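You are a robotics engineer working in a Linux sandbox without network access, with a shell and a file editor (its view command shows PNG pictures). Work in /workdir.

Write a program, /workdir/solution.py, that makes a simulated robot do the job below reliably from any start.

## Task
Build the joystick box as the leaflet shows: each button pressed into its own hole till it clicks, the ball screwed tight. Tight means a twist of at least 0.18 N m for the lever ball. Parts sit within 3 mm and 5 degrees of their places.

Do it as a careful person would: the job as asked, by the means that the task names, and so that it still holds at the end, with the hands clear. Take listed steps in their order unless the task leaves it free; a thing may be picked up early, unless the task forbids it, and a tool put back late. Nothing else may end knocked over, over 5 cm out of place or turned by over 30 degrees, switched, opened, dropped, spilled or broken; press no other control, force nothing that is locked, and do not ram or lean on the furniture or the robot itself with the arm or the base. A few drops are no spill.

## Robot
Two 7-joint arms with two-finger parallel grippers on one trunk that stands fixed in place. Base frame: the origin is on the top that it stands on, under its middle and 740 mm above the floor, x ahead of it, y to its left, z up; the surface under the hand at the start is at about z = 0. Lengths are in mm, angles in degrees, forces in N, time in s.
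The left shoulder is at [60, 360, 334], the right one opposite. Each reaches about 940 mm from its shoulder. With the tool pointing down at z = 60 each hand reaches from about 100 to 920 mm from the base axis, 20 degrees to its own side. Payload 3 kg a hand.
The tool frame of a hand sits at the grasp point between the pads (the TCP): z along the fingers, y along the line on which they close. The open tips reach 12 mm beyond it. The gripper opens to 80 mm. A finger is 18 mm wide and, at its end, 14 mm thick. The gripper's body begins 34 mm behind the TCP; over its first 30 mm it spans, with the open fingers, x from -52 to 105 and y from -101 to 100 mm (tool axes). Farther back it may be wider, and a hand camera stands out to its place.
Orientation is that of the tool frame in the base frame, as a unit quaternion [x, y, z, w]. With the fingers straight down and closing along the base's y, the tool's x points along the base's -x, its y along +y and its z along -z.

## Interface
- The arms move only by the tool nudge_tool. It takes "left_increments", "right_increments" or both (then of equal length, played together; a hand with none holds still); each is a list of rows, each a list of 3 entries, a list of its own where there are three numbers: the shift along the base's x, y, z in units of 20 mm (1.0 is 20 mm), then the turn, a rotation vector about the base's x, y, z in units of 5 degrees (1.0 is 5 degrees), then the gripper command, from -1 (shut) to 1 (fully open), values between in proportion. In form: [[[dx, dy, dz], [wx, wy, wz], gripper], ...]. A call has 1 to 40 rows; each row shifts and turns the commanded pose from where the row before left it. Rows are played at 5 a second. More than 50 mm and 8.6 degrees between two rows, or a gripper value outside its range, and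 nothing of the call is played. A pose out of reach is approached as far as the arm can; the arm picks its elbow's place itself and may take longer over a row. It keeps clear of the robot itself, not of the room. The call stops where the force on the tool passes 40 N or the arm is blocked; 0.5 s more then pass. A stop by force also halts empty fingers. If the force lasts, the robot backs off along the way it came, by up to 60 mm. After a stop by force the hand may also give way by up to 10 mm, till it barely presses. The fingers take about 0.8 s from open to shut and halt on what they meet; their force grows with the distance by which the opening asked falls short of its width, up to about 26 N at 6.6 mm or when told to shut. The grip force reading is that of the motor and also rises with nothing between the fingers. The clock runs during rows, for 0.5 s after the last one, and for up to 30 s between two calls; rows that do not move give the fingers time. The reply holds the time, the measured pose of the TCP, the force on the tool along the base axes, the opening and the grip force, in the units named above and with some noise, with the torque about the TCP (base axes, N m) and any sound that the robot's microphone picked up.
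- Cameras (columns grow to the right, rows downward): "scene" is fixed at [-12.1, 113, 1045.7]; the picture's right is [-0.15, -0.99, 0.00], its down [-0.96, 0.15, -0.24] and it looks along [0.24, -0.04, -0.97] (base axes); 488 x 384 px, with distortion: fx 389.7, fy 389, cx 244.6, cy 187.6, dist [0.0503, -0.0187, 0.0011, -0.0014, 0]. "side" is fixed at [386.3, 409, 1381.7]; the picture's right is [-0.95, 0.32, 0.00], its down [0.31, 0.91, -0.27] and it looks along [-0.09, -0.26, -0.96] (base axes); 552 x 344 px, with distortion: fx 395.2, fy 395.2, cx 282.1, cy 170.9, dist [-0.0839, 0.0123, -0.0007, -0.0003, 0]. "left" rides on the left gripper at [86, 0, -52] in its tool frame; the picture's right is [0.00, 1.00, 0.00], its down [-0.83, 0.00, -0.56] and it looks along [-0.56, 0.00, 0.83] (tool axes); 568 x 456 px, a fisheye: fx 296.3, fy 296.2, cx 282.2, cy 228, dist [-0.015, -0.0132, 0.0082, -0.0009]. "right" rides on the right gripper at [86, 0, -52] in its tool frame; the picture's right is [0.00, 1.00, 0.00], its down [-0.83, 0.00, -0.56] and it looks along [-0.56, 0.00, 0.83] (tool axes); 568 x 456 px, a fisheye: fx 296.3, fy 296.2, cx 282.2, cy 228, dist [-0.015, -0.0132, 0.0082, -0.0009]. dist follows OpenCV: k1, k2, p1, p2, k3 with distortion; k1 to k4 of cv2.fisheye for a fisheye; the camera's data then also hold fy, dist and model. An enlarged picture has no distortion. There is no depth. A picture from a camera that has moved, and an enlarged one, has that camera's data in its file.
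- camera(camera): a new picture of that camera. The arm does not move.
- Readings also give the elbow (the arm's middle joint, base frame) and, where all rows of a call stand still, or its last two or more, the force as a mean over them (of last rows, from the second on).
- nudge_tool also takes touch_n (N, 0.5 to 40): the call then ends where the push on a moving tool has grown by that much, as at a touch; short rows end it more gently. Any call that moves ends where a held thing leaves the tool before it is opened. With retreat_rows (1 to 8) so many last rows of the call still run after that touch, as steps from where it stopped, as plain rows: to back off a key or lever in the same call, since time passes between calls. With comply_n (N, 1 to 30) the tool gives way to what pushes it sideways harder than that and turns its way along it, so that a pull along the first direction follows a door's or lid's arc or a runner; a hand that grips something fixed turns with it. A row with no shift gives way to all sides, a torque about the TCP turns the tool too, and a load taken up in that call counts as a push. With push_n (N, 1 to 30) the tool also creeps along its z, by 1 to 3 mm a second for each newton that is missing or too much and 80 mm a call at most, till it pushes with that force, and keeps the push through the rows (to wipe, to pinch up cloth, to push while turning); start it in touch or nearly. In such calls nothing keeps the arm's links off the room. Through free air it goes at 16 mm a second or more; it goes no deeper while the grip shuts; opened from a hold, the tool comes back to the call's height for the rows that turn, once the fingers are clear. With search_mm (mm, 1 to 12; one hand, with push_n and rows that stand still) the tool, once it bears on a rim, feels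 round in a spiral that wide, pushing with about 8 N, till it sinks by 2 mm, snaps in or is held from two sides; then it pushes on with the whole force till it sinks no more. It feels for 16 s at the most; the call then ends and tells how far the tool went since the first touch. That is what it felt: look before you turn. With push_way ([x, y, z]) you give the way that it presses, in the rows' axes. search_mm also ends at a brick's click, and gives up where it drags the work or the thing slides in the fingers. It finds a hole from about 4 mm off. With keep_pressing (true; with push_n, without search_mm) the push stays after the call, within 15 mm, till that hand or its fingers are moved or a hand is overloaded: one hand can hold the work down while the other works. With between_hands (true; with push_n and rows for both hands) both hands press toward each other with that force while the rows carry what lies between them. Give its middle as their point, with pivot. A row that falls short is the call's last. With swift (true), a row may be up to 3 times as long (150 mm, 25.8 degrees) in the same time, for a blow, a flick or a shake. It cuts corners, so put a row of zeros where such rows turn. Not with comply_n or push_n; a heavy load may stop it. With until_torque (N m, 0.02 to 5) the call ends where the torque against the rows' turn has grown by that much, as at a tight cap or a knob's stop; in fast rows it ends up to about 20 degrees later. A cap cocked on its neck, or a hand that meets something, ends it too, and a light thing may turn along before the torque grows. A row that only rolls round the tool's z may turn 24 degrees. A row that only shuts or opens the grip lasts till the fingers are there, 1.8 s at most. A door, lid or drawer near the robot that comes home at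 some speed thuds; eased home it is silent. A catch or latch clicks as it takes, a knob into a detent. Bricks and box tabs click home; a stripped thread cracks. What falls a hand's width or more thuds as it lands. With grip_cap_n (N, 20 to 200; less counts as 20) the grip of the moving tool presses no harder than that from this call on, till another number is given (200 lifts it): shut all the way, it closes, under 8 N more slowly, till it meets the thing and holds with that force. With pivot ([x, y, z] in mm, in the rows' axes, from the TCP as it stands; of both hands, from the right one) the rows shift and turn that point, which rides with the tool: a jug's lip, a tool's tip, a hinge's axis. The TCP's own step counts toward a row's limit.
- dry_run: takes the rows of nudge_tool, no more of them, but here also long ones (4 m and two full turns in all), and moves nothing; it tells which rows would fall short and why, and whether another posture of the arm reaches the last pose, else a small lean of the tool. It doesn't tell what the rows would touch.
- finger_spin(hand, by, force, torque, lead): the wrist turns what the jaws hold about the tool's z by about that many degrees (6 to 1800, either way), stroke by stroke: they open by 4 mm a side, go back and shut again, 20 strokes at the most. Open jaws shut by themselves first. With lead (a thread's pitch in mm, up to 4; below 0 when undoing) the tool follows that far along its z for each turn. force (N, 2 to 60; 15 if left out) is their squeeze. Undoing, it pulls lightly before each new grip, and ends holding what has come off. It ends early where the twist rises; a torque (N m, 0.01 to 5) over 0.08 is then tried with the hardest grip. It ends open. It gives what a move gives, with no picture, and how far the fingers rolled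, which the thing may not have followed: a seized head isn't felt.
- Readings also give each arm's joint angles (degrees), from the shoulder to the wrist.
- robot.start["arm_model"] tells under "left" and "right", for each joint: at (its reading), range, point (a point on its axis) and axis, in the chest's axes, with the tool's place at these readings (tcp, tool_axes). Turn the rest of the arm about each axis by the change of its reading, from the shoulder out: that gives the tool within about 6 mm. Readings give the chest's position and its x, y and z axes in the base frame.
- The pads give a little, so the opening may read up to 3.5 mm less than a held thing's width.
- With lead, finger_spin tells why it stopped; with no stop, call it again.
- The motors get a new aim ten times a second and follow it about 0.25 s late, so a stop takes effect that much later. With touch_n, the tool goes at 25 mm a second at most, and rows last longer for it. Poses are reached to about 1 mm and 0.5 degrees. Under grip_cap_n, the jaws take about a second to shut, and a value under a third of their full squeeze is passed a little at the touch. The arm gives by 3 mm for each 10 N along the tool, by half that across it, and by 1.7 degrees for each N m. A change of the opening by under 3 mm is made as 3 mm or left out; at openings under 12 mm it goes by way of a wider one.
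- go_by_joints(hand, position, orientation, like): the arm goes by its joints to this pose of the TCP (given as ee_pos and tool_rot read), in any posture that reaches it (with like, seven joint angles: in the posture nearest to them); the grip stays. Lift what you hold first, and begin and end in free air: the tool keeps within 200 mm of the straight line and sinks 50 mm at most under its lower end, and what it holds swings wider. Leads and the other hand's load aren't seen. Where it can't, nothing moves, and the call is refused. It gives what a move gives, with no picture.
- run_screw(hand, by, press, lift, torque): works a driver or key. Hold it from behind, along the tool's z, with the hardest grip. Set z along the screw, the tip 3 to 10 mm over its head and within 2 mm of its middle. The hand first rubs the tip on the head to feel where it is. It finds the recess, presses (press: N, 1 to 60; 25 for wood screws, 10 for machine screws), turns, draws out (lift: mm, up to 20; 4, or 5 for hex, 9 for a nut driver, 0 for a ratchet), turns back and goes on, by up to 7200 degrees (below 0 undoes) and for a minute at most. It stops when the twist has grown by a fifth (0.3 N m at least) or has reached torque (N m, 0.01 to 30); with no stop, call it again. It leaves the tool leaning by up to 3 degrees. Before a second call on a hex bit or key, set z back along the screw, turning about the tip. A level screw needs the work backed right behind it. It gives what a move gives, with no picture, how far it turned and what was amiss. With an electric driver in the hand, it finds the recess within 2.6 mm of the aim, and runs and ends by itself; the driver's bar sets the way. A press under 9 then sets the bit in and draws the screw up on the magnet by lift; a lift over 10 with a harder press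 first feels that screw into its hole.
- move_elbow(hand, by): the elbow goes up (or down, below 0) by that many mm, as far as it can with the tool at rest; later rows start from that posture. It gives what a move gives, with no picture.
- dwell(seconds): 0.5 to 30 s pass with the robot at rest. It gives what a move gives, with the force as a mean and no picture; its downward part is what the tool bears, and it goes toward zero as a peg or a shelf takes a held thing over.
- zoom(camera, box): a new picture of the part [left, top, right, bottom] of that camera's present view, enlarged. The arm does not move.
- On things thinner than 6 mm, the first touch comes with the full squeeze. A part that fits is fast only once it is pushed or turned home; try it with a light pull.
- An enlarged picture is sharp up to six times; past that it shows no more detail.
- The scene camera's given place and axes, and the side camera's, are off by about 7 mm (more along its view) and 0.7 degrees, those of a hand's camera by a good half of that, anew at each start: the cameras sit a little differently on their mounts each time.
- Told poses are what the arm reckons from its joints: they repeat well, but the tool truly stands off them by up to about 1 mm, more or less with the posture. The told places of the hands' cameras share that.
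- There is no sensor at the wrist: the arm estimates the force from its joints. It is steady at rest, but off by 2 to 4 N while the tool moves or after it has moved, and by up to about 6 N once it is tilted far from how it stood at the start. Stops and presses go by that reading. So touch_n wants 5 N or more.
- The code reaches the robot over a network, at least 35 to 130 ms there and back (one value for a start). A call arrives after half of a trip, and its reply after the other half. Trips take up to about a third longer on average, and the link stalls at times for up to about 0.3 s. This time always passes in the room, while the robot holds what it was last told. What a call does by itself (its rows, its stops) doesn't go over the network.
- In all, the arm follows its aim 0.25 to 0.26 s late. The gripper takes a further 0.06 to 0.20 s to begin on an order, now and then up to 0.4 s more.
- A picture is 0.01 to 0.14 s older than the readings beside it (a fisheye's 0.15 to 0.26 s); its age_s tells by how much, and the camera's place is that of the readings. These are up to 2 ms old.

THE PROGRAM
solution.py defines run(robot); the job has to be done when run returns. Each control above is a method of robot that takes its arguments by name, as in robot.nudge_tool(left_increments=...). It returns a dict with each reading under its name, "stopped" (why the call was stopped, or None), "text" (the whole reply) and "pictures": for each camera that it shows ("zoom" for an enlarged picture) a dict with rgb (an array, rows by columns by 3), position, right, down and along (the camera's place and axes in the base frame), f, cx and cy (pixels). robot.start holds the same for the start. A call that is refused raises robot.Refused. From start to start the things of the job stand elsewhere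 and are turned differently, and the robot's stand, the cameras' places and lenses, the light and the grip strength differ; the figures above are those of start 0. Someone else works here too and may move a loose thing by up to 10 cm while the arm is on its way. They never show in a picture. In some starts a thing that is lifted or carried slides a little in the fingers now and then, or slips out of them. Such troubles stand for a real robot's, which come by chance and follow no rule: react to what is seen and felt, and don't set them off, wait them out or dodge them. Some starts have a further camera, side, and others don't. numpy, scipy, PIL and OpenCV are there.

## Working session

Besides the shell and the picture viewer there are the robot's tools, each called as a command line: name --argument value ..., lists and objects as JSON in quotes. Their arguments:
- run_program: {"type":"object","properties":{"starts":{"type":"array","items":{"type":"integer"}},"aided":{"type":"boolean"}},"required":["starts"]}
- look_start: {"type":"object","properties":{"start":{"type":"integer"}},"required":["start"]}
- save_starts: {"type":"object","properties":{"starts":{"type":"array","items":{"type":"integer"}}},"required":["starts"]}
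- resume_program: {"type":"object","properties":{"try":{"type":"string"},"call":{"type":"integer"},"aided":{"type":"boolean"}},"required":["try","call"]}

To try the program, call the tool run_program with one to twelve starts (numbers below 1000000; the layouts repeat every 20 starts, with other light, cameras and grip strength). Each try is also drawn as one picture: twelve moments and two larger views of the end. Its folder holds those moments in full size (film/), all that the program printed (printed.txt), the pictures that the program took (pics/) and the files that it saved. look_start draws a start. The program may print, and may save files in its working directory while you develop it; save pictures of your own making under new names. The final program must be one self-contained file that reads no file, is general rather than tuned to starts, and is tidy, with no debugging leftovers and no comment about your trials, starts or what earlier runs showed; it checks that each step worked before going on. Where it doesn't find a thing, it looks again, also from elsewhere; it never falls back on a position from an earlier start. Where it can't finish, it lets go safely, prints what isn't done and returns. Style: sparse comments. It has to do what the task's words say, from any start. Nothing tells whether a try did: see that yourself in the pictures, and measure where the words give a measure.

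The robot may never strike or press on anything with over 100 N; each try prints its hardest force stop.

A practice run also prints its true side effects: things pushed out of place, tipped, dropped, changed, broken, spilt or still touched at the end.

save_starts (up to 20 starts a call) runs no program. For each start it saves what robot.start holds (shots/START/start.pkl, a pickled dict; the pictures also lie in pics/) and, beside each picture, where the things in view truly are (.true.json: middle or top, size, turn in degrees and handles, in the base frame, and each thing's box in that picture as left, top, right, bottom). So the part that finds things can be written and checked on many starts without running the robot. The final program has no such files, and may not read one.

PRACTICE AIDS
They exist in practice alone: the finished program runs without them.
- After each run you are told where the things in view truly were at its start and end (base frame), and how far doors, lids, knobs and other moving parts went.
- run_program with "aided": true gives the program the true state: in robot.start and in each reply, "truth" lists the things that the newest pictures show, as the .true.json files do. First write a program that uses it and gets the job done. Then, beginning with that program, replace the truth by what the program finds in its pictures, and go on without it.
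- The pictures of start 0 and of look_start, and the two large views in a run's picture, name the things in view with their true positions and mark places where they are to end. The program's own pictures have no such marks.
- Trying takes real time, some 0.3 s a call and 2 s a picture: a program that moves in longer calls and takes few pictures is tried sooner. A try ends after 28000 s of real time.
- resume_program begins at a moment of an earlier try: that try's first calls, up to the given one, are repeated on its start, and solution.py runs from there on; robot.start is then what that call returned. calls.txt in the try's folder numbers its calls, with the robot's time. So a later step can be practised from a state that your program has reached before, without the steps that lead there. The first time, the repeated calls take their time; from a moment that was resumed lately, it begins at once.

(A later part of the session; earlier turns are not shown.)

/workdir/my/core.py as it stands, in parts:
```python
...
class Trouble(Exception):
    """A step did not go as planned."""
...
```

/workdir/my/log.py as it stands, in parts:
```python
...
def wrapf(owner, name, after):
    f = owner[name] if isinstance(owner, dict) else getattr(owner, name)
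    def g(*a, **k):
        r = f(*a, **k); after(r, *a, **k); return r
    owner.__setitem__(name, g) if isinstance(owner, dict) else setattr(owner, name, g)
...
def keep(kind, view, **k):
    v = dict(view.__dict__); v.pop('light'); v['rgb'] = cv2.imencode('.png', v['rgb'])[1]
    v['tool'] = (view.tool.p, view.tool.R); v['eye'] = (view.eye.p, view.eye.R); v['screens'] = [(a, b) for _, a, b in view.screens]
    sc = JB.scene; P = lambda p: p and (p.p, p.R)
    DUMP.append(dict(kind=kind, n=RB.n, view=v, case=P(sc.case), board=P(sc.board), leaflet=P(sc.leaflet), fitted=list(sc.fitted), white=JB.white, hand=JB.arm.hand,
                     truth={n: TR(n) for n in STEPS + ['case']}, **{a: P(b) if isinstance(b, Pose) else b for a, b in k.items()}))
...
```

```bash
cd /workdir && cat my/log.py my/drop.py my/rep.py my/build.py my/sub.py; cat my/sim.py
```

```text
# ---------------- development only ----------------
import pickle, time, traceback
np.set_printoptions(precision=1, suppress=True, linewidth=200)
class Rec:
    def __init__(s, robot):
        s._r = robot; s.start = robot.start; s.Refused = robot.Refused; s.last = robot.start; s.n = 0; s.truth = {}; s.pics = []
        s._t(robot.start)
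    def _t(s, r):
        for t in r.get('truth') or []: s.truth[t['name']] = t
    def __getattr__(s, k):
        f = getattr(s._r, k)
        def g(**kw):
            try: r = f(**kw)
            except s.Refused as e: L('    REFUSED', k, e, np.array(kw.get('position', 0)), np.array(kw.get('like', 0))); s.n += 1; raise
            s.n += 1; s._t(r)
            if k == 'go_by_joints':
                d = np.array(r[kw['hand'] + '_joint angles']) - kw['like']
                if np.abs(d).max() > 12 or r['stopped']: L('    POSTURE', np.array(kw['position']), np.array(kw['like']), d, r['stopped'])
            if 'left_ee_pos' in r: s.last = r
            o = {a: b for a, b in kw.items() if 'increments' not in a}
            if k == 'dry_run' and 'short' in r['text']: L('    dry', r['text'].replace(' would fall short','').replace(' (1 is at the shoulder)','')[:4]+' '+r['text'].split('(',1)[1][:170])
            if k in ('nudge_tool', 'finger_spin') and (o or r['stopped'] or r.get('heard')):
                h = kw.get('hand') or [a for a in kw if 'incr' in a][0].split('_')[0]
                L('    ', k, o, r[h + '_ee_pos'], 'F', r[h + '_force'], 'w', r[h + '_grip_width'], r.get('heard'), (r['stopped'] or '')[:100].replace('the force on the tool changed by as much as was asked', 'TOUCH')[:80], [v for a, v in r.items() if 'went since' in a or 'rolled' in a])
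            return r
        return g
    def T(s, n):
        n = {'case': 'joystick case', 'red': 'red arc'}.get(n, n)
        for k, t in s.truth.items():
            if n in k: return t
LOG = open('log.txt', 'w')
def L(*a): _print(f"[{RB.n} {RB.last['clock']:.0f}]", *a, file=LOG, flush=True)
_print = print
def print(*a): L('PRINT', *a); _print(*[str(x)[:90] for x in a])
def TR(n):
    t = RB.T(n); return (np.array(t['centre']), t['tilt']) if t else (np.full(3, np.nan), None)
def wrapf(owner, name, after):
    f = owner[name] if isinstance(owner, dict) else getattr(owner, name)
    def g(*a, **k):
        r = f(*a, **k); after(r, *a, **k); return r
    owner.__setitem__(name, g) if isinstance(owner, dict) else setattr(owner, name, g)
G = globals(); DUMP = []
def keep(kind, view, **k):
    v = dict(view.__dict__); v.pop('light'); v['rgb'] = cv2.imencode('.png', v['rgb'])[1]
    v['tool'] = (view.tool.p, view.tool.R); v['eye'] = (view.eye.p, view.eye.R); v['screens'] = [(a, b) for _, a, b in view.screens]
    sc = JB.scene; P = lambda p: p and (p.p, p.R)
    DUMP.append(dict(kind=kind, n=RB.n, view=v, case=P(sc.case), board=P(sc.board), leaflet=P(sc.leaflet), fitted=list(sc.fitted), white=JB.white, hand=JB.arm.hand,
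                     truth={n: TR(n) for n in STEPS + ['case']}, **{a: P(b) if isinstance(b, Pose) else b for a, b in k.items()}))
def _ex(r, view, scene, name, near, white, reach=9, like=None):
    L('  examine', name, 'like' if like else '', r[0].p, f'tilt {angle(r[0].axis, UP):.0f} sup {r[1]:.2f} err', r[0].p - TR(name)[0], TR(name)[1])
    if like: keep('close', view, name=name, like=like, pose=r[0])
wrapf(G, 'examine', _ex)
FITS = []
wrapf(G, 'fit_part', lambda r, view, *a, **k: FITS.append((r, view)))
wrapf(G, 'fit_level', lambda r, *a, **k: FITS.append((r, None)))
wrapf(G, 'fit_mount', lambda r, v: L('mount', r[0], r[1].p - TR('case')[0], np.round(np.array(r[2]) * 100)))
wrapf(Job, 'map_furniture', lambda r, j, v: L('furniture', [round(f[0][1], 2) for f in FITS[-2:]], j.scene.board and j.scene.board.p, j.scene.leaflet and j.scene.leaflet.p))
wrapf(Job, 'refit_case', lambda r, j, v: L('  case', j.scene.case.p, f'{heading(j.scene.case.R[:, 0]):.1f} sup {FITS[-1][0][1]:.2f} err', (j.scene.case.p - TR('case')[0])[:2]))
_mh = Job.measure_held
def mh(j, v):
    b = j.arm.held; n0 = len(FITS); r = _mh(j, v); a = j.arm; p = v.tool @ a.held
    L('  held', b.p, '->', a.held.p, f'lean {lean_in_hand(b):.1f} -> {lean_in_hand(a.held):.1f} sup {max(f[0][1] for f in FITS[n0:]):.2f} err', p.p - TR(a.holds)[0], f'tilt {angle(p.axis, UP):.1f}', TR(a.holds)[1])
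    keep('held', v, name=a.holds, before=b, pose=a.held); return r
Job.measure_held = mh
def _hs(r, j, n):
    L('  over seat', r, f'{max(f[0][1] for f in FITS[-int(np.ceil(HANDLING[n].entry / 4)):]):.2f} true', TR(n)[0] - j.scene.seat(n), TR(n)[1]); keep('seat', FITS[-1][1], name=n)
wrapf(Job, 'height_over_seat', _hs)
wrapf(Job, 'pick', lambda r, j, n: L('PICKED', n, j.arm.hand, f'w {j.arm.width} lean {lean_in_hand(j.arm.held):.0f} q {j.arm.angles}'))
wrapf(Job, 'set_down', lambda r, j: L('SET DOWN', j.arm.pose.p))
wrapf(Arm, 'settle', lambda r, a, goal, w: L('    settled', a.pose.p - goal.p, 'aim', a.aim.p - goal.p, 'rot', turn_between(goal.R, a.pose.R)))
def _fo(r, a, reply, aim, may_stop=False):
    if JB.scene.board is not None:
        g = arm_room(JB.scene, a, a.angles[None])[0]
        if g < 0: L('    ELBOW', a.hand, a.angles, f'gap {g:.0f}')
    if not may_stop and not a.is_at(aim, 3, 2): L('    short', a.hand, a.pose.p - aim.p, turn_between(aim.R, a.pose.R))
wrapf(G, 'find_route', lambda r, sc, a, stops: r is not None or L('    no route', a.hand, stops[0].p, 'tail', -stops[0].axis * 10))
wrapf(Job, 'survey', lambda r, j, w: L('SURVEY missing', [n for n in STEPS if n not in (*j.scene.loose, *j.scene.fitted)]))
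wrapf(Arm, 'arrive', _fo)
_ji = Job.__init__
def ji(j, r):
    global JB; JB = j; _ji(j, r)
Job.__init__ = ji
_run = run
def run(robot):
    global RB; RB = Rec(robot)
    try: _run(RB)
    except Exception: _print(traceback.format_exc()[-600:])
    L('END', len(JB.scene.fitted), f'cpu {time.process_time():.0f}'); pickle.dump(DUMP, open('dump.pkl', 'wb'))


# ---------------- development only: lets each part fall once, somewhere on its way ----------------
import zlib
_travel = Arm.travel; DROPPED = set(); ATTEMPTS = 5
def travel(a, route, goal):
    rng = np.random.default_rng([zlib.crc32(RB.start['pictures']['right']['rgb'].tobytes()), len(DROPPED)])
    if a.holds and a.holds not in DROPPED and a.holds in WHICH:
        n = a.holds; DROPPED.add(n)
        fine = np.vstack([a.chain.paced(x, y, 22) for x, y in zip(route, route[1:])]); k = int(np.clip(rng.uniform(FROM, 1.0) * len(fine), 4, len(fine) - 1))
        leg = np.cumsum([len(a.chain.paced(x, y, 22)) for x, y in zip(route, route[1:])]).searchsorted(k - 3, 'right')
        _travel(a, np.vstack([route[:leg + 1], fine[k - 4]]), a.chain.poses(fine[k - 4][None])[0])
        rows = a.rows(a.chain.poses(fine[k - 3:k + 1])); R = list(rows.values())[0]
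        for r in R[1:]: r[2] = (a.width + 9) / 40 - 1
        a.read(RB.nudge_tool(**rows)); a.aim = a.pose; L('DROP', n, a.pose.p); a.holds = None; a.shift(UP * 25); a.grip(0); RB.dwell(seconds=3); RB.camera(camera='scene'); RB.camera(camera=a.hand); L('DROPPED AT', *TR(n))
        raise Trouble(f'dropped {n}')
    return _travel(a, route, goal)
Arm.travel = travel
def work(s):
    s.set_up()
    for name in STEPS:
        s.is_placed, s.was_held, s.tried = False, False, []
        for _ in range(ATTEMPTS):
            try: s.fit(name)
            except (Trouble, s.robot.Refused) as trouble: L('PRINT', trouble); s.is_stale = True
            if name in s.scene.fitted: break
        else:
            print('GAVE UP', name)
            if s.arm.holds: return
Job.work = work
WHICH, FROM = STEPS, 0.3
import sys,re,glob
N=45
for d in sorted(sum((glob.glob(f'/workdir/runs/{a}*') for a in sys.argv[1:]),[])):
    L=open(d+'/log.txt').read().splitlines(); out=[]
    for l in L:
        if re.search(r'DROP|PRINT|SET DOWN|POSTURE|ELBOW|REFUSED|no route|dry |SURVEY missing \[.+\]|END|thud|crack|search_mm',l):
            l=re.sub(r"nudge_tool \{'push_n.*?\}",'SEARCH',l); l=re.sub(r'\s+',' ',l); out.append(l[:150])
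    print('==',d.split('/')[-1]); print('\n'.join(out[:N])); 
    if len(out)>N: print('   ...',len(out)); print(out[-1])
import sys,glob
s=''.join(open(f).read() for f in sorted(glob.glob('/workdir/src/*.py')))
open('/workdir/my/core.py','w').write(s)
for t in sys.argv[1:]: s+=open('/workdir/my/%s.py'%t).read()
open('/workdir/solution.py','w').write(s)
compile(s,'solution.py','exec')
def sub(f,a,b):
    f='/workdir/'+f; s=open(f).read(); assert s.count(a)==1,(f,a,s.count(a)); open(f,'w').write(s.replace(a,b))
def between(f,a,b,new):
    f='/workdir/'+f; s=open(f).read(); i=s.index(a); j=s.index(b,i) if b else len(s); open(f,'w').write(s[:i]+new+s[j:])
# kinematic dry simulation of the planner: true scenes, no pictures
from ds import *; import core; from core import *; import time,copy
from multiprocessing import Pool
np.set_printoptions(precision=0, suppress=True, linewidth=220)
S=pickle.load(open('scenes.pkl','rb')); F=pickle.load(open('fits.pkl','rb'))
class Fake:
    class Refused(Exception): pass
    def __init__(s,i):
        s.start=pickle.load(open(f'/workdir/shots/{i}/start.pkl','rb')); s.r={k:v for k,v in s.start.items() if k!='pictures'}; s.t=0
    def run(s,h,rows):
        a=s.job.arms[h]; T=a.aim; path=[]
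        for d,w,g in rows: T=T.nudged(np.r_[np.array(d)*20,np.array(w)*5]); path.append(T)
        return a,path,a.chain.track(a.angles,path)
    def dry_run(s,**k):
        (key,rows),=k.items(); a,path,q=s.run(key.split('_')[0],rows); P=np.vstack([T.out(hand_points(46)[0]) for T in path[-1:]])
        bad=min(cylinder_gap(P-x,92,-400,60).min() for x in SHOULDERS.values())<0
        return {'text':'would fall short; no clear posture' if bad else 'ok'}
    def nudge_tool(s,**k):
        key=[x for x in k if 'incr' in x][0]; h=key.split('_')[0]; a,path,q=s.run(h,k[key]); s.t+=len(path)/5+.6
        if s.job.scene.board:
            g=clearance(s.job.scene,*a.chain.balls(q)).min(); m=a.chain.margins(q).min()
            if g<-3 or m<0.5: s.out.append(f'!!{h[0]} arm{g:.0f} mg{m:.0f} {path[-1].p}')
        w=(k[key][-1][2]+1)*40
        if w<1 and (a.holds or s.picking): w=HANDLING[a.holds or s.picking].width-1
        s.r.update({h+'_ee_pos':path[-1].p,h+'_tool_rot':Rotation.from_matrix(path[-1].R).as_quat(),h+'_joint angles':q[-1],h+'_grip_width':w,'heard':'snap' if k.get('touch_n')==30 else None}); return s.r
    def go_by_joints(s,hand,position,orientation,like):
        s.t+=1+np.abs(np.array(like)-s.r[hand+'_joint angles']).max()/45; h=hand
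        s.r.update({h+'_ee_pos':position,h+'_tool_rot':orientation,h+'_joint angles':like,'heard':None}); return s.r
    def finger_spin(s,**k): return {**s.r,'stopped':'torque asked'}
def one(arg):
    i,seed=arg; rb=Fake(i); rb.out=out=[]; rb.picking=None; sc=copy.deepcopy(S[i]); truth={r[1]:r[2] for r in F if r[0]==i}; t0=time.time()
    if seed:
        rng=np.random.default_rng(seed*100+i); sc.loose=truth
        for n in rng.choice(STEPS[:9],3,replace=False):
            for _ in range(99):
                p=truth[n].p*[1,1,0]+np.r_[rng.uniform(-90,90,2),0]; p[2]=sc.floor(p)
                if sc.gap(p[None]+UP*15,n)[0]>35 and sc.is_flat(p,22) and p[0]>60:
                    truth[n]=sc.resting(n,p+UP*15,-UP,UP if rng.random()<.4 else tilted(90 if n=='sleeve' else 83,rng.uniform(0,360))); break
    class J(Job):
        def set_up(s):
            for a in s.arms.values(): a.move(Pose(np.r_[a.pose.p[:2], 400], a.pose.R), 45)
            next(s.tour()); s.scene=sc; sc.loose=dict(truth)
            for a in s.arms.values():
                s.use(a); side=1 if a.hand=='left' else -1
                for yaw,pitch in ((55, 5), (0, 32), (-85, 5)):
                    try: s.travel(a,facing(sc.case.out([-10,0,0]),215,tool_axes(side*yaw,pitch)))
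                    except Trouble: out.append(f'cal{a.hand[0]}{yaw}')
        def survey(s,w):
            list(islice(s.tour(),4)); s.is_stale=False
            if w and w not in sc.loose: raise Trouble('lost')
        def look_closely(s,n,e): return e
        def measure_held(s,v): return True
        def refit_case(s,v): pass
        def find_on_seat(s,n): return 0
        def pick(s,n):
            rb.picking=n; p=sc.loose[n]; Job.pick(s,n); rb.picking=None; l=lean_in_hand(s.arm.held)
            if abs(l)>20 or NR[0]: out.append(f'{n}({p.p[0]:.0f},{p.p[1]:.0f},t{angle(p.axis,UP):.0f}){s.arm.hand[0]}{l:.0f}'+(f' nr{NR[0]}' if NR[0] else '')); NR[0]=0
        def set_down(s):
            n=s.arm.holds; Job.set_down(s); p=sc.loose[n]; out.append(f'>{n[:2]}({p.p[0]:.0f},{p.p[1]:.0f},t{angle(p.axis,UP):.0f})')
    NR=[0]
    def fr(*a):
        r=find_route(*a); NR[0]+=r is None; return r
    core.find_route=fr; core.print=lambda *a: out.append('**'+' '.join(map(str,a)))
    Arm.look=lambda s:None; Arm.zoom=lambda s,*a:None
    rb.job=j=J(rb)
    try: j.work()
    except Trouble as t: out.append('FAIL '+str(t))
    j.withdraw()
    if not all(a.is_at(PARKING[a.hand],10,5) for a in j.arms.values()): out.append('NOT PARKED')
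    print(f'L{i} {time.time()-t0:.0f}s/{rb.t:.0f}s',' '.join(out)[:420],flush=True)
if __name__=='__main__':
    seed=int(sys.argv[1])
    with Pool(2) as p: p.map(one,[(int(i),seed) for i in sys.argv[2:] or range(20)],1)
```

```bash
cd /workdir && cat >> my/log.py <<'EOF'
STATES = []
_tinit = Trouble.__init__
def tinit(t, *a):
    _tinit(t, *a); sc = JB.scene; P = lambda p: p and (p.p, p.R)
    STATES.append(dict(n=RB.n, why=str(a), case=P(sc.case), board=P(sc.board), leaflet=P(sc.leaflet), rest=sc.rest and (P(sc.rest[0]), sc.rest[1]), fitted=list(sc.fitted),
        loose={n: P(p) for n, p in sc.loose.items()}, hand=JB.arm.hand, truth=dict(RB.truth),
        arms={h: dict(angles=a.angles, pose=P(a.pose), holds=a.holds, held=P(a.held), mount=a.mount, width=a.width) for h, a in JB.arms.items()}))
    pickle.dump(STATES, open('states.pkl', 'wb'))
Trouble.__init__ = tinit
def _id(r, j, arm, view, name, near):
    if j.was_held: keep('ident', view, name=name, near=near, pose=r, arm=arm.hand)
wrapf(Job, 'identify', _id)
EOF
python3 my/build.py log
```

```text
(no output)
```

run_program --starts '[301,304,314,306,308,310,311,313,316,318]' --aided true

```text
start 301: the program ran to its end; ended at 883 s after 602 calls; force stops 0; side effects: none; picture: runs/027_start301/film.png
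truly, at the start (base frame, mm): shaft sleeve middle [516.0, 91.0, 25.0], turned 170.0 degrees; dust washer middle [325.0, 311.0, 22.0], turned 90.0 degrees; large red arcade button middle [210.0, -262.0, 15.0], turned 150.0 degrees; large yellow arcade button middle [440.0, -162.0, 24.0], turned -165.0 degrees; large green arcade button middle [177.0, 11.0, 15.0], turned 27.0 degrees; large blue arcade button middle [433.0, -342.0, 16.0], turned -168.0 degrees; large white arcade button middle [227.0, -206.0, 24.0], turned 78.0 degrees; large orange arcade button middle [257.0, -345.0, 16.0], turned -166.0 degrees; small teal arcade button middle [314.0, -171.0, 24.0], turned 160.0 degrees; small purple arcade button middle [512.0, 16.0, 24.0], turned -107.0 degrees; lever ball middle [363.0, 412.0, 26.0], turned -70.0 degrees; joystick box leaflet middle [648.0, 115.0, 133.0], turned -91.0 degrees; joystick case middle [385.0, 85.0, 55.0], turned -90.0 degrees; peg rest middle [325.0, 345.0, 17.0], turned -90.0 degrees; grey project board middle [375.0, 85.0, 5.0], turned -90.0 degrees
truly, at the end (base frame, mm): shaft sleeve middle [374.0, 171.0, 75.0], turned 144.0 degrees; dust washer middle [374.0, 171.0, 60.0], turned 91.0 degrees; large red arcade button middle [390.0, 79.0, 54.0], turned 149.0 degrees; large yellow arcade button middle [402.0, 37.0, 54.0], turned -155.0 degrees; large green arcade button middle [398.0, -5.0, 54.0], turned 35.0 degrees; large blue arcade button middle [346.0, 79.0, 54.0], turned -37.0 degrees; large white arcade button middle [358.0, 37.0, 54.0], turned 144.0 degrees; large orange arcade button middle [354.0, -5.0, 54.0], turned -162.0 degrees; small teal arcade button middle [444.0, 127.0, 54.0], turned 160.0 degrees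; small purple arcade button middle [444.0, 87.0, 54.0], turned -150.0 degrees; lever ball middle [374.0, 171.0, 107.0], turned -118.0 degrees

start 304: the program ran to its end; ended at 922 s after 838 calls; force stops 0; side effects: none; picture: runs/027_start304/film.png
truly, at the start (base frame, mm): shaft sleeve middle [434.0, 355.0, 25.0], turned 110.0 degrees; dust washer middle [275.0, 361.0, 22.0], turned 90.0 degrees; large red arcade button middle [248.0, -225.0, 24.0], turned -15.0 degrees; large yellow arcade button middle [442.0, -101.0, 24.0], turned 140.0 degrees; large green arcade button middle [197.0, 5.0, 24.0], turned -168.0 degrees; large blue arcade button middle [367.0, -185.0, 24.0], turned -64.0 degrees; large white arcade button middle [145.0, -215.0, 15.0], turned 167.0 degrees; large orange arcade button middle [352.0, -244.0, 24.0], turned 178.0 degrees; small teal arcade button middle [446.0, -177.0, 24.0], turned 38.0 degrees; small purple arcade button middle [377.0, -49.0, 24.0], turned -45.0 degrees; lever ball middle [298.0, 477.0, 26.0], turned -163.0 degrees; joystick box leaflet middle [593.0, 160.0, 133.0], turned -91.0 degrees; peg rest middle [275.0, 395.0, 17.0], turned -90.0 degrees; joystick case middle [335.0, 135.0, 55.0], turned -90.0 degrees; grey project board middle [325.0, 135.0, 5.0], turned -90.0 degrees
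truly, at the end (base frame, mm): shaft sleeve middle [324.0, 222.0, 75.0], turned 174.0 degrees; dust washer middle [325.0, 222.0, 60.0], turned 92.0 degrees; large red arcade button middle [340.0, 131.0, 54.0], turned -16.0 degrees; large yellow arcade button middle [352.0, 89.0, 54.0], turned 148.0 degrees; large green arcade button middle [348.0, 47.0, 54.0], turned -162.0 degrees; large blue arcade button middle [296.0, 131.0, 54.0], turned -122.0 degrees; large white arcade button middle [308.0, 89.0, 54.0], turned -93.0 degrees; large orange arcade button middle [304.0, 47.0, 54.0], turned 114.0 degrees; small teal arcade button middle [394.0, 179.0, 54.0], turned 43.0 degrees; small purple arcade button middle [394.0, 139.0, 54.0], turned -45.0 degrees; lever ball middle [324.0, 223.0, 107.0], turned 107.0 degrees; joystick box leaflet middle [593.0, 160.0, 133.0], turned -91.0 degrees
the blue part slipped out of the fingers
the orange part slipped out of the fingers
the sleeve part cannot be reached
the ball part slipped out of the fingers

start 314: the program ran to its end; ended at 1076 s after 736 calls; force stops 1, the hardest at 50 N; side effects: none; picture: runs/027_start314/film.png
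truly, at the start (base frame, mm): shaft sleeve middle [464.0, 206.0, 25.0], turned 114.0 degrees; dust washer middle [275.0, 311.0, 22.0], turned 90.0 degrees; large red arcade button middle [148.0, -269.0, 16.0], turned -53.0 degrees; large yellow arcade button middle [446.0, -216.0, 24.0], turned 131.0 degrees; large green arcade button middle [185.0, 72.0, 24.0], turned -92.0 degrees; large blue arcade button middle [278.0, -209.0, 24.0], turned 14.0 degrees; large white arcade button middle [67.0, -170.0, 15.0], turned 139.0 degrees; large orange arcade button middle [345.0, -257.0, 24.0], turned 22.0 degrees; small teal arcade button middle [242.0, -353.0, 13.0], turned 42.0 degrees; small purple arcade button middle [437.0, -143.0, 24.0], turned 167.0 degrees; lever ball middle [290.0, 436.0, 26.0], turned 65.0 degrees; joystick box leaflet middle [589.0, 99.0, 133.0], turned -90.0 degrees
truly, at the end (base frame, mm): shaft sleeve middle [318.0, 95.0, 75.0], turned 50.0 degrees; dust washer middle [318.0, 95.0, 60.0], turned 83.0 degrees; large red arcade button middle [336.0, 3.0, 54.0], turned -95.0 degrees; large yellow arcade button middle [349.0, -39.0, 54.0], turned 130.0 degrees; large green arcade button middle [346.0, -81.0, 54.0], turned -128.0 degrees; large blue arcade button middle [292.0, 2.0, 54.0], turned -20.0 degrees; large white arcade button middle [305.0, -40.0, 54.0], turned -130.0 degrees; large orange arcade button middle [302.0, -82.0, 54.0], turned -2.0 degrees; small teal arcade button middle [389.0, 52.0, 54.0], turned -150.0 degrees; small purple arcade button middle [390.0, 12.0, 54.0], turned 175.0 degrees; lever ball middle [318.0, 95.0, 107.0], turned 23.0 degrees
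there is no place to put the ball part down
stopped in row 18 (right hand): the force on the tool passed its limit at 50 N (the readin

start 306: the program ran to its end; ended at 803 s after 605 calls; force stops 0; side effects: none; picture: runs/027_start306/film.png
truly, at the start (base frame, mm): shaft sleeve middle [519.0, 55.0, 25.0], turned 80.0 degrees; dust washer middle [325.0, 211.0, 22.0], turned 90.0 degrees; large red arcade button middle [248.0, -399.0, 24.0], turned -180.0 degrees; large yellow arcade button middle [365.0, -403.0, 24.0], turned -41.0 degrees; large green arcade button middle [155.0, -122.0, 15.0], turned 83.0 degrees; large blue arcade button middle [336.0, -265.0, 24.0], turned -119.0 degrees; large white arcade button middle [108.0, -232.0, 15.0], turned 30.0 degrees; large orange arcade button middle [480.0, -339.0, 24.0], turned 81.0 degrees; small teal arcade button middle [518.0, -269.0, 24.0], turned 78.0 degrees; small purple arcade button middle [512.0, -79.0, 24.0], turned -70.0 degrees; lever ball middle [424.0, 333.0, 26.0], turned -70.0 degrees; joystick box leaflet middle [656.0, -27.0, 133.0], turned -90.0 degrees; joystick case middle [385.0, -15.0, 55.0], turned -90.0 degrees; grey project board middle [375.0, -15.0, 5.0], turned -90.0 degrees; peg rest middle [325.0, 245.0, 17.0], turned -90.0 degrees
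truly, at the end (base frame, mm): shaft sleeve middle [374.0, 74.0, 75.0], turned 35.0 degrees; dust washer middle [374.0, 73.0, 60.0], turned 84.0 degrees; large red arcade button middle [390.0, -19.0, 54.0], turned -166.0 degrees; large yellow arcade button middle [402.0, -61.0, 54.0], turned 29.0 degrees; large green arcade button middle [398.0, -103.0, 54.0], turned -33.0 degrees; large blue arcade button middle [346.0, -19.0, 54.0], turned -158.0 degrees; large white arcade button middle [358.0, -61.0, 54.0], turned 78.0 degrees; large orange arcade button middle [354.0, -103.0, 54.0], turned 78.0 degrees; small teal arcade button middle [444.0, 30.0, 54.0], turned 95.0 degrees; small purple arcade button middle [444.0, -10.0, 54.0], turned -20.0 degrees; lever ball middle [374.0, 73.0, 107.0], turned -91.0 degrees
the green part slipped out of the fingers

start 308: the program ran to its end; ended at 756 s after 546 calls; force stops 0; side effects: none; picture: runs/027_start308/film.png
truly, at the start (base frame, mm): shaft sleeve middle [474.0, 269.0, 25.0], turned 5.0 degrees; dust washer middle [325.0, 311.0, 22.0], turned 90.0 degrees; large red arcade button middle [264.0, -302.0, 24.0], turned -85.0 degrees; large yellow arcade button middle [439.0, -148.0, 24.0], turned -93.0 degrees; large green arcade button middle [238.0, -65.0, 24.0], turned 73.0 degrees; large blue arcade button middle [386.0, -162.0, 24.0], turned -116.0 degrees; large white arcade button middle [90.0, -137.0, 15.0], turned 2.0 degrees; large orange arcade button middle [494.0, -222.0, 24.0], turned 34.0 degrees; small teal arcade button middle [452.0, -290.0, 24.0], turned 119.0 degrees; small purple arcade button middle [519.0, 76.0, 24.0], turned -109.0 degrees; lever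 ball middle [397.0, 304.0, 26.0], turned -163.0 degrees; joystick box leaflet middle [650.0, 85.0, 133.0], turned -90.0 degrees; joystick case middle [385.0, 85.0, 55.0], turned -90.0 degrees; grey project board middle [375.0, 85.0, 5.0], turned -90.0 degrees; peg rest middle [325.0, 345.0, 17.0], turned -90.0 degrees
truly, at the end (base frame, mm): shaft sleeve middle [374.0, 172.0, 75.0], turned 13.0 degrees; dust washer middle [374.0, 173.0, 60.0], turned 76.0 degrees; large red arcade button middle [390.0, 81.0, 54.0], turned -95.0 degrees; large yellow arcade button middle [402.0, 39.0, 54.0], turned -80.0 degrees; large green arcade button middle [398.0, -3.0, 54.0], turned 81.0 degrees; large blue arcade button middle [346.0, 81.0, 54.0], turned -162.0 degrees; large white arcade button middle [358.0, 39.0, 54.0], turned 139.0 degrees; large orange arcade button middle [354.0, -3.0, 54.0], turned 17.0 degrees; small teal arcade button middle [444.0, 129.0, 54.0], turned 138.0 degrees; small purple arcade button middle [444.0, 89.0, 54.0], turned -55.0 degrees; lever ball middle [374.0, 173.0, 107.0], turned -176.0 degrees
the yellow part slipped out of the fingers

start 310: the program ran to its end; ended at 982 s after 679 calls; force stops 0; side effects: none; picture: runs/027_start310/film.png
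truly, at the start (base frame, mm): shaft sleeve middle [463.0, 203.0, 25.0], turned 71.0 degrees; dust washer middle [275.0, 311.0, 22.0], turned 90.0 degrees; large red arcade button middle [192.0, -285.0, 24.0], turned 98.0 degrees; large yellow arcade button middle [339.0, -247.0, 24.0], turned 72.0 degrees; large green arcade button middle [130.0, -34.0, 15.0], turned -107.0 degrees; large blue arcade button middle [446.0, -155.0, 24.0], turned 47.0 degrees; large white arcade button middle [150.0, -130.0, 16.0], turned 90.0 degrees; large orange arcade button middle [446.0, -234.0, 24.0], turned -104.0 degrees; small teal arcade button middle [425.0, -287.0, 24.0], turned 37.0 degrees; small purple arcade button middle [459.0, -90.0, 24.0], turned -123.0 degrees; lever ball middle [429.0, 351.0, 26.0], turned -103.0 degrees; joystick box leaflet middle [592.0, 47.0, 133.0], turned -90.0 degrees; joystick case middle [335.0, 85.0, 55.0], turned -90.0 degrees
truly, at the end (base frame, mm): shaft sleeve middle [323.0, 173.0, 75.0], turned 12.0 degrees; dust washer middle [324.0, 173.0, 60.0], turned 88.0 degrees; large red arcade button middle [340.0, 81.0, 54.0], turned 97.0 degrees; large yellow arcade button middle [352.0, 39.0, 54.0], turned 81.0 degrees; large green arcade button middle [348.0, -3.0, 54.0], turned 26.0 degrees; large blue arcade button middle [296.0, 81.0, 54.0], turned 19.0 degrees; large white arcade button middle [308.0, 39.0, 54.0], turned -98.0 degrees; large orange arcade button middle [304.0, -3.0, 54.0], turned -122.0 degrees; small teal arcade button middle [394.0, 129.0, 54.0], turned 33.0 degrees; small purple arcade button middle [394.0, 89.0, 54.0], turned -69.0 degrees; lever ball middle [324.0, 173.0, 107.0], turned -131.0 degrees
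the teal part slipped out of the fingers
the red part slipped out of the fingers

start 311: the program ran to its end; ended at 751 s after 540 calls; force stops 0; side effects: none; picture: runs/027_start311/film.png
truly, at the start (base frame, mm): shaft sleeve middle [515.0, 357.0, 25.0], turned 125.0 degrees; dust washer middle [325.0, 361.0, 22.0], turned 90.0 degrees; large red arcade button middle [210.0, -162.0, 19.0], turned -20.0 degrees; large yellow arcade button middle [383.0, -74.0, 24.0], turned 44.0 degrees; large green arcade button middle [241.0, 110.0, 24.0], turned 155.0 degrees; large blue arcade button middle [402.0, -288.0, 16.0], turned -1.0 degrees; large white arcade button middle [294.0, -140.0, 24.0], turned -121.0 degrees; large orange arcade button middle [466.0, -224.0, 24.0], turned -128.0 degrees; small teal arcade button middle [471.0, -138.0, 24.0], turned -142.0 degrees; small purple arcade button middle [519.0, -82.0, 24.0], turned 90.0 degrees; lever ball middle [384.0, 408.0, 26.0], turned -30.0 degrees; peg rest middle [325.0, 395.0, 17.0], turned -90.0 degrees; joystick box leaflet middle [650.0, 135.0, 133.0], turned -90.0 degrees; joystick case middle [385.0, 135.0, 55.0], turned -90.0 degrees; grey project board middle [375.0, 135.0, 5.0], turned -90.0 degrees
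truly, at the end (base frame, mm): shaft sleeve middle [374.0, 225.0, 75.0], turned 125.0 degrees; dust washer middle [374.0, 225.0, 60.0], turned 14.0 degrees; large red arcade button middle [390.0, 132.0, 54.0], turned 39.0 degrees; large yellow arcade button middle [402.0, 90.0, 54.0], turned 48.0 degrees; large green arcade button middle [398.0, 48.0, 54.0], turned 116.0 degrees; large blue arcade button middle [346.0, 132.0, 54.0], turned -3.0 degrees; large white arcade button middle [358.0, 90.0, 54.0], turned -42.0 degrees; large orange arcade button middle [354.0, 48.0, 54.0], turned -147.0 degrees; small teal arcade button middle [444.0, 180.0, 54.0], turned -138.0 degrees; small purple arcade button middle [444.0, 140.0, 54.0], turned 104.0 degrees; lever ball middle [374.0, 224.0, 107.0], turned -46.0 degrees

start 313: the program ran to its end; ended at 919 s after 690 calls; force stops 0; side effects: none; picture: runs/027_start313/film.png
truly, at the start (base frame, mm): shaft sleeve middle [510.0, 174.0, 25.0], turned -12.0 degrees; dust washer middle [325.0, 211.0, 22.0], turned 90.0 degrees; large red arcade button middle [198.0, -288.0, 16.0], turned -94.0 degrees; large yellow arcade button middle [349.0, -435.0, 16.0], turned -38.0 degrees; large green arcade button middle [252.0, -172.0, 24.0], turned -67.0 degrees; large blue arcade button middle [381.0, -345.0, 24.0], turned -86.0 degrees; large white arcade button middle [295.0, -364.0, 24.0], turned -103.0 degrees; large orange arcade button middle [510.0, -269.0, 24.0], turned 153.0 degrees; small teal arcade button middle [409.0, -238.0, 24.0], turned 103.0 degrees; small purple arcade button middle [506.0, -117.0, 24.0], turned -30.0 degrees; lever ball middle [354.0, 373.0, 26.0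], turned 90.0 degrees; joystick box leaflet middle [649.0, 61.0, 133.0], turned -91.0 degrees; joystick case middle [385.0, -15.0, 55.0], turned -90.0 degrees; grey project board middle [375.0, -15.0, 5.0], turned -90.0 degrees
truly, at the end (base frame, mm): shaft sleeve middle [374.0, 73.0, 75.0], turned -46.0 degrees; dust washer middle [500.0, -465.0, 1.0], turned -18.0 degrees; large red arcade button middle [390.0, -19.0, 54.0], turned -11.0 degrees; large yellow arcade button middle [402.0, -61.0, 54.0], turned -41.0 degrees; large green arcade button middle [398.0, -103.0, 54.0], turned -60.0 degrees; large blue arcade button middle [346.0, -19.0, 54.0], turned -123.0 degrees; large white arcade button middle [358.0, -61.0, 54.0], turned -1.0 degrees; large orange arcade button middle [354.0, -103.0, 54.0], turned 143.0 degrees; small teal arcade button middle [444.0, 29.0, 54.0], turned 115.0 degrees; small purple arcade button middle [444.0, -11.0, 54.0], turned 16.0 degrees; lever ball middle [354.0, 373.0, 26.0], turned 90.0 degrees
the washer does not go over the sleeve
the washer does not go over the sleeve
the washer does not go over the sleeve
the washer does not go over the sleeve
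the washer does not go over the sleeve
the washer does not go over the sleeve
the washer does not go over the sleeve
the washer does not go over the sleeve
the washer does not go over the sleeve
the washer does not go over the sleeve
gave up on the washer part
not done: washer, ball

start 316: the program ran to its end; ended at 1004 s after 857 calls; force stops 0; side effects: none; picture: runs/027_start316/film.png
truly, at the start (base frame, mm): shaft sleeve middle [510.0, 241.0, 25.0], turned -38.0 degrees; dust washer middle [325.0, 361.0, 22.0], turned 90.0 degrees; large red arcade button middle [196.0, -208.0, 16.0], turned 93.0 degrees; large yellow arcade button middle [468.0, -208.0, 24.0], turned -120.0 degrees; large green arcade button middle [234.0, 8.0, 24.0], turned -76.0 degrees; large blue arcade button middle [389.0, -247.0, 24.0], turned 29.0 degrees; large white arcade button middle [281.0, -168.0, 24.0], turned -9.0 degrees; large orange arcade button middle [194.0, -250.0, 16.0], turned 166.0 degrees; small teal arcade button middle [403.0, -95.0, 24.0], turned 14.0 degrees; small purple arcade button middle [456.0, -54.0, 24.0], turned -107.0 degrees; lever ball middle [493.0, 367.0, 26.0], turned -7.0 degrees; joystick case middle [385.0, 135.0, 55.0], turned -90.0 degrees; joystick box leaflet middle [646.0, 140.0, 133.0], turned -90.0 degrees; peg rest middle [325.0, 395.0, 17.0], turned -90.0 degrees; grey project board middle [375.0, 135.0, 5.0], turned -90.0 degrees
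truly, at the end (base frame, mm): shaft sleeve middle [373.0, 223.0, 75.0], turned -67.0 degrees; dust washer middle [373.0, 223.0, 60.0], turned -20.0 degrees; large red arcade button middle [389.0, 131.0, 54.0], turned 165.0 degrees; large yellow arcade button middle [402.0, 89.0, 54.0], turned -115.0 degrees; large green arcade button middle [398.0, 47.0, 54.0], turned -60.0 degrees; large blue arcade button middle [345.0, 131.0, 54.0], turned -15.0 degrees; large white arcade button middle [358.0, 89.0, 54.0], turned 69.0 degrees; large orange arcade button middle [354.0, 47.0, 54.0], turned 163.0 degrees; small teal arcade button middle [443.0, 179.0, 54.0], turned 21.0 degrees; small purple arcade button middle [443.0, 139.0, 54.0], turned -100.0 degrees; lever ball middle [373.0, 223.0, 107.0], turned -12.0 degrees
the purple part is no longer where it was seen

start 318: the program ran to its end; ended at 822 s after 733 calls; force stops 0; side effects: none; picture: runs/027_start318/film.png
truly, at the start (base frame, mm): shaft sleeve middle [490.0, 352.0, 25.0], turned 161.0 degrees; dust washer middle [325.0, 361.0, 22.0], turned 90.0 degrees; large red arcade button middle [276.0, -169.0, 24.0], turned 33.0 degrees; large yellow arcade button middle [218.0, -289.0, 15.0], turned 135.0 degrees; large green arcade button middle [116.0, 60.0, 15.0], turned 12.0 degrees; large blue arcade button middle [519.0, -154.0, 24.0], turned -102.0 degrees; large white arcade button middle [139.0, -238.0, 15.0], turned -27.0 degrees; large orange arcade button middle [379.0, -198.0, 24.0], turned 7.0 degrees; small teal arcade button middle [337.0, -107.0, 24.0], turned 119.0 degrees; small purple arcade button middle [412.0, -71.0, 24.0], turned -31.0 degrees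; lever ball middle [456.0, 426.0, 26.0], turned -146.0 degrees; joystick box leaflet middle [653.0, 118.0, 133.0], turned -90.0 degrees; peg rest middle [325.0, 395.0, 17.0], turned -90.0 degrees; joystick case middle [385.0, 135.0, 55.0], turned -90.0 degrees; grey project board middle [375.0, 135.0, 5.0], turned -90.0 degrees
truly, at the end (base frame, mm): shaft sleeve middle [373.0, 223.0, 75.0], turned 144.0 degrees; dust washer middle [373.0, 223.0, 60.0], turned 89.0 degrees; large red arcade button middle [390.0, 131.0, 54.0], turned 25.0 degrees; large yellow arcade button middle [402.0, 89.0, 54.0], turned 174.0 degrees; large green arcade button middle [399.0, 47.0, 54.0], turned -50.0 degrees; large blue arcade button middle [346.0, 131.0, 54.0], turned -38.0 degrees; large white arcade button middle [358.0, 89.0, 54.0], turned 65.0 degrees; large orange arcade button middle [355.0, 47.0, 54.0], turned -21.0 degrees; small teal arcade button middle [444.0, 179.0, 54.0], turned 128.0 degrees; small purple arcade button middle [444.0, 139.0, 54.0], turned -25.0 degrees; lever ball middle [374.0, 223.0, 107.0], turned -161.0 degrees
the washer part cannot be reached
```

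```bash
cd /workdir/my && python3 rep.py 027 | cut -c1-170 | grep -v "dry " | head -120
```

```text
== 027_start301
[167 200] REFUSED go_by_joints it found no way there; nothing moved [ 210.7 -261.8 93. ] [ 76.4 34.5 0. 106.7 0. 38.7 -42.7]
[297 353] SET DOWN [ 460.1 -136.7 76.1]
[413 528] SET DOWN [462.8 540.7 84.7]
[447 566] SET DOWN [449.5 458.5 94.4]
[546 704] SEARCH [375.1, 171.2, 71.9] F [1.5, 0.6, 5.2] w 36.0 None [[1.3, -0.2, -0.1]]
[576 743] SET DOWN [479.3 534.5 79.4]
[602 883] END 11 cpu 85
== 027_start304
[286 340] nudge_tool {} [353.3, -10.5, 152.3] F [0.4, 0.5, -0.5] w 0.0 thud stopped in row 9 (left hand): the held thing left the tool; the commanded 
[286 340] PRINT the blue part slipped out of the fingers
[394 468] PRINT the orange part slipped out of the fingers
   ... 166
[838 922] END 11 cpu 72
== 027_start306
[23 27] POSTURE [375.6 -16.4 200.7] [ 49.1 1.4 0. 138.8 7.7 38.9 98.1] [-18.6 0. 18.6 0.1 -0.9 -0.3 0.8] None
[52 66] POSTURE [375. -9.8 200.4] [ 48.7 0.3 0. 138.9 -4.2 45. -33.2] [-12.9 0. 13. -0.1 -0.1 0.1 -0.1] None
[285 336] nudge_tool {} [187.8, -128.6, 137.5] F [-0.4, 2.1, -1.1] w 0.0 thud stopped in row 3 (left hand): the held thing left the tool; the commande
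[285 336] PRINT the green part slipped out of the fingers
[525 606] POSTURE [371.6 73.5 149.1] [ 42.6 -1.1 0. 152.1 0.1 28.9 -17.5] [-12.8 0. 12.9 0. 0.1 0.1 0.2] None
[583 680] POSTURE [374. 73. 136.4] [ 42.5 1.3 0. 151.8 0.1 26.9 -17.6] [-12.5 0.1 12.3 -0.1 -0.7 0. 0.6] None
[605 803] END 11 cpu 55
== 027_start308
[215 254] PRINT the yellow part slipped out of the fingers
[508 593] SEARCH [372.7, 174.0, 72.4] F [3.2, -0.4, 0.4] w 36.1 None stopped in row 3 (right hand): it sank and bears again, or is held from two side 
[546 756] END 11 cpu 49
== 027_start310
[86 109] nudge_tool {} [428.8, -285.1, 152.6] F [0.5, -0.4, -1.7] w 0.0 thud stopped in row 4 (right hand): the held thing left the tool; the commande
[86 109] PRINT the teal part slipped out of the fingers
[210 244] REFUSED go_by_joints it found no way there; nothing moved [ 198.7 -276.6 100.9] [ 76.9 33.5 0. 108.9 14.7 32. -62.7]
[222 257] PRINT the red part slipped out of the fingers
[434 540] SET DOWN [474.6 528.9 89.1]
[470 587] SET DOWN [ 200.1 -141.2 91.5]
[537 666] POSTURE [302.6 -0.2 151.9] [ 56. 0. 0. 150. 0. 30. 11.] [-19.3 0.1 19.4 -0.2 -0.3 0.3 0.2] None
[619 773] SEARCH [324.6, 171.7, 95.7] F [-0.5, 2.0, -0.8] w 36.5 None stopped in row 3 (right hand): it sank and bears again, or is held from two side
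[628 788] SEARCH [322.4, 173.6, 73.8] F [1.7, 0.1, -0.8] w 36.1 None stopped in row 3 (right hand): it sank and bears again, or is held from two side 
[679 982] END 11 cpu 95
== 027_start311
[294 357] SET DOWN [ 514.5 -310.3 62.9]
[506 608] SEARCH [379.4, 220.7, 74.0] F [-0.1, -1.4, 1.1] w 35.7 None stopped in row 3 (left hand): it sank and bears again, or is held from two sides
[540 751] END 11 cpu 40
== 027_start313
[22 27] POSTURE [375.3 -11.3 200.5] [ 48.7 0.8 0. 139.6 7.8 38.7 97.7] [-14.1 0. 14.1 0.1 -0.1 -0.2 0. ] None
[171 259] SET DOWN [495.6 464.9 87.9]
[205 298] SET DOWN [464.3 371.2 92.5]
[258 363] POSTURE [ 347.2 -471. 81.7] [ -25.8 0.9 0. 162.9 39.9 32.9 -152.5] [ 16.9 0.1 -16.8 -0. 0.1 0.3 0.2] None
[279 390] SET DOWN [ 464.8 -462.4 66.5]
[499 656] POSTURE [374.2 71.8 149.2] [ 42.5 -0.7 0. 151.5 0. 29.2 -17.5] [-13. 0.1 13.1 -0.2 0.3 0.4 -0.1] None
[537 709] SEARCH [373.3, 74.7, 95.6] F [-0.5, -0.1, -0.5] w 36.4 None stopped in row 3 (right hand): it sank and bears again, or is held from two side
[539 710] PRINT the washer does not go over the sleeve
[545 719] SURVEY missing ['washer']
[553 728] PRINT the washer does not go over the sleeve
[558 736] SURVEY missing ['washer']
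[566 746] PRINT the washer does not go over the sleeve
[571 753] SURVEY missing ['washer']
[579 763] PRINT the washer does not go over the sleeve
[585 772] SURVEY missing ['washer']
[593 782] PRINT the washer does not go over the sleeve
[598 790] SURVEY missing ['washer']
[607 801] PRINT the washer does not go over the sleeve
[613 811] SURVEY missing ['washer']
[621 820] PRINT the washer does not go over the sleeve
[626 828] SURVEY missing ['washer']
[634 840] PRINT the washer does not go over the sleeve
[640 851] SURVEY missing ['washer']
[648 860] PRINT the washer does not go over the sleeve
[653 868] SURVEY missing ['washer']
[668 887] PRINT the washer does not go over the sleeve
[668 887] PRINT gave up on the washer part
[668 887] PRINT not done: washer, ball
[679 902] POSTURE [ 486.1 -460.6 154.8] [-13. 2. 0. 145. -2. 39. -12.] [-12.1 0.2 12.1 -0.2 -0.9 0.2 0.4] None
[687 913] SET DOWN [ 506.9 -464.7 78.5]
[690 919] END 9 cpu 93
== 027_start314
[123 188] SET DOWN [461.1 526.3 81.6]
[156 225] POSTURE [426.1 579.7 152.2] [ -22. -1. 0. 156. -106. 41. -30.] [-19.8 0. 19.8 -0.1 0.5 -0.5 -0.4] None
[164 237] SET DOWN [409.2 531.3 66.2]
[280 412] SET DOWN [447.6 490.2 67.1]
[311 448] SET DOWN [423.3 529.6 66. ]
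[638 838] no route right [ 501.3 -415.1 65.8] tail [-3.3 -0.9 9.4]
[651 852] no route right [ 501.3 -415.1 65.8] tail [-2.9 -1.7 9.4]
[663 858] no route right [ 501.2 -415.2 66.4] tail [-2.2 -0. 9.7]
[663 858] no route right [ 501.2 -415.1 66.4] tail [-1.9 -1.1 9.7]
[663 858] no route right [ 501.1 -415.1 66.4] tail [-1.6 -1.6 9.7]
[663 858] no route right [ 501.1 -415. 66.4] tail [-1.1 -1.9 9.7]
[663 858] no route right [ 501.2 -415.3 66.4] tail [-2.1 0.6 9.7]
[675 873] PRINT there is no place to put the ball part down
[679 874] SURVEY missing ['ball']
[683 882] PRINT stopped in row 18 (right hand): the force on the tool passed its limit at 50 N (the readings are from after the stop); the commanded p
[686 889] SURVEY missing ['ball']
[699 909] SET DOWN [ 479.7 -421.3 76.1]
[736 1076] END 11 cpu 150
== 027_start316
[117 139] PRINT the purple part is no longer where it was seen
[205 283] SET DOWN [397.6 634.8 88.4]
[232 317] SET DOWN [438.4 522.9 90. ]
[447 586] REFUSED go_by_joints it found no way there; nothing moved [ 188.2 -253.8 156.7] [ 74. 26. 4. 110. 1. 44. -101.]
[463 614] SET DOWN [403. 631.5 87.1]
[494 650] SET DOWN [428. 518.9 91. ]
[510 670] POSTURE [350. 49.2 145.7] [ 47. -0. 0. 151. -0. 30. -88.] [-32. 0. 32. -0.1 -0.2 0.2 0.2] None
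   ... 154
[857 1004] END 11 cpu 133
== 027_start318
[211 267] POSTURE [399.3 94.9 144.2] [ 38. 1. 0. 150. -0. 30. -66.] [-14. 0.1 14. -0.1 -0.9 0.1 0.6] None
[323 397] REFUSED go_by_joints it found no way there; nothing moved [ 154.9 -229.4 90.6] [ 79.4 28.6 0. 118.8 28.6 31.1 -96.6]
   ... 167
[733 822] END 11 cpu 45
```

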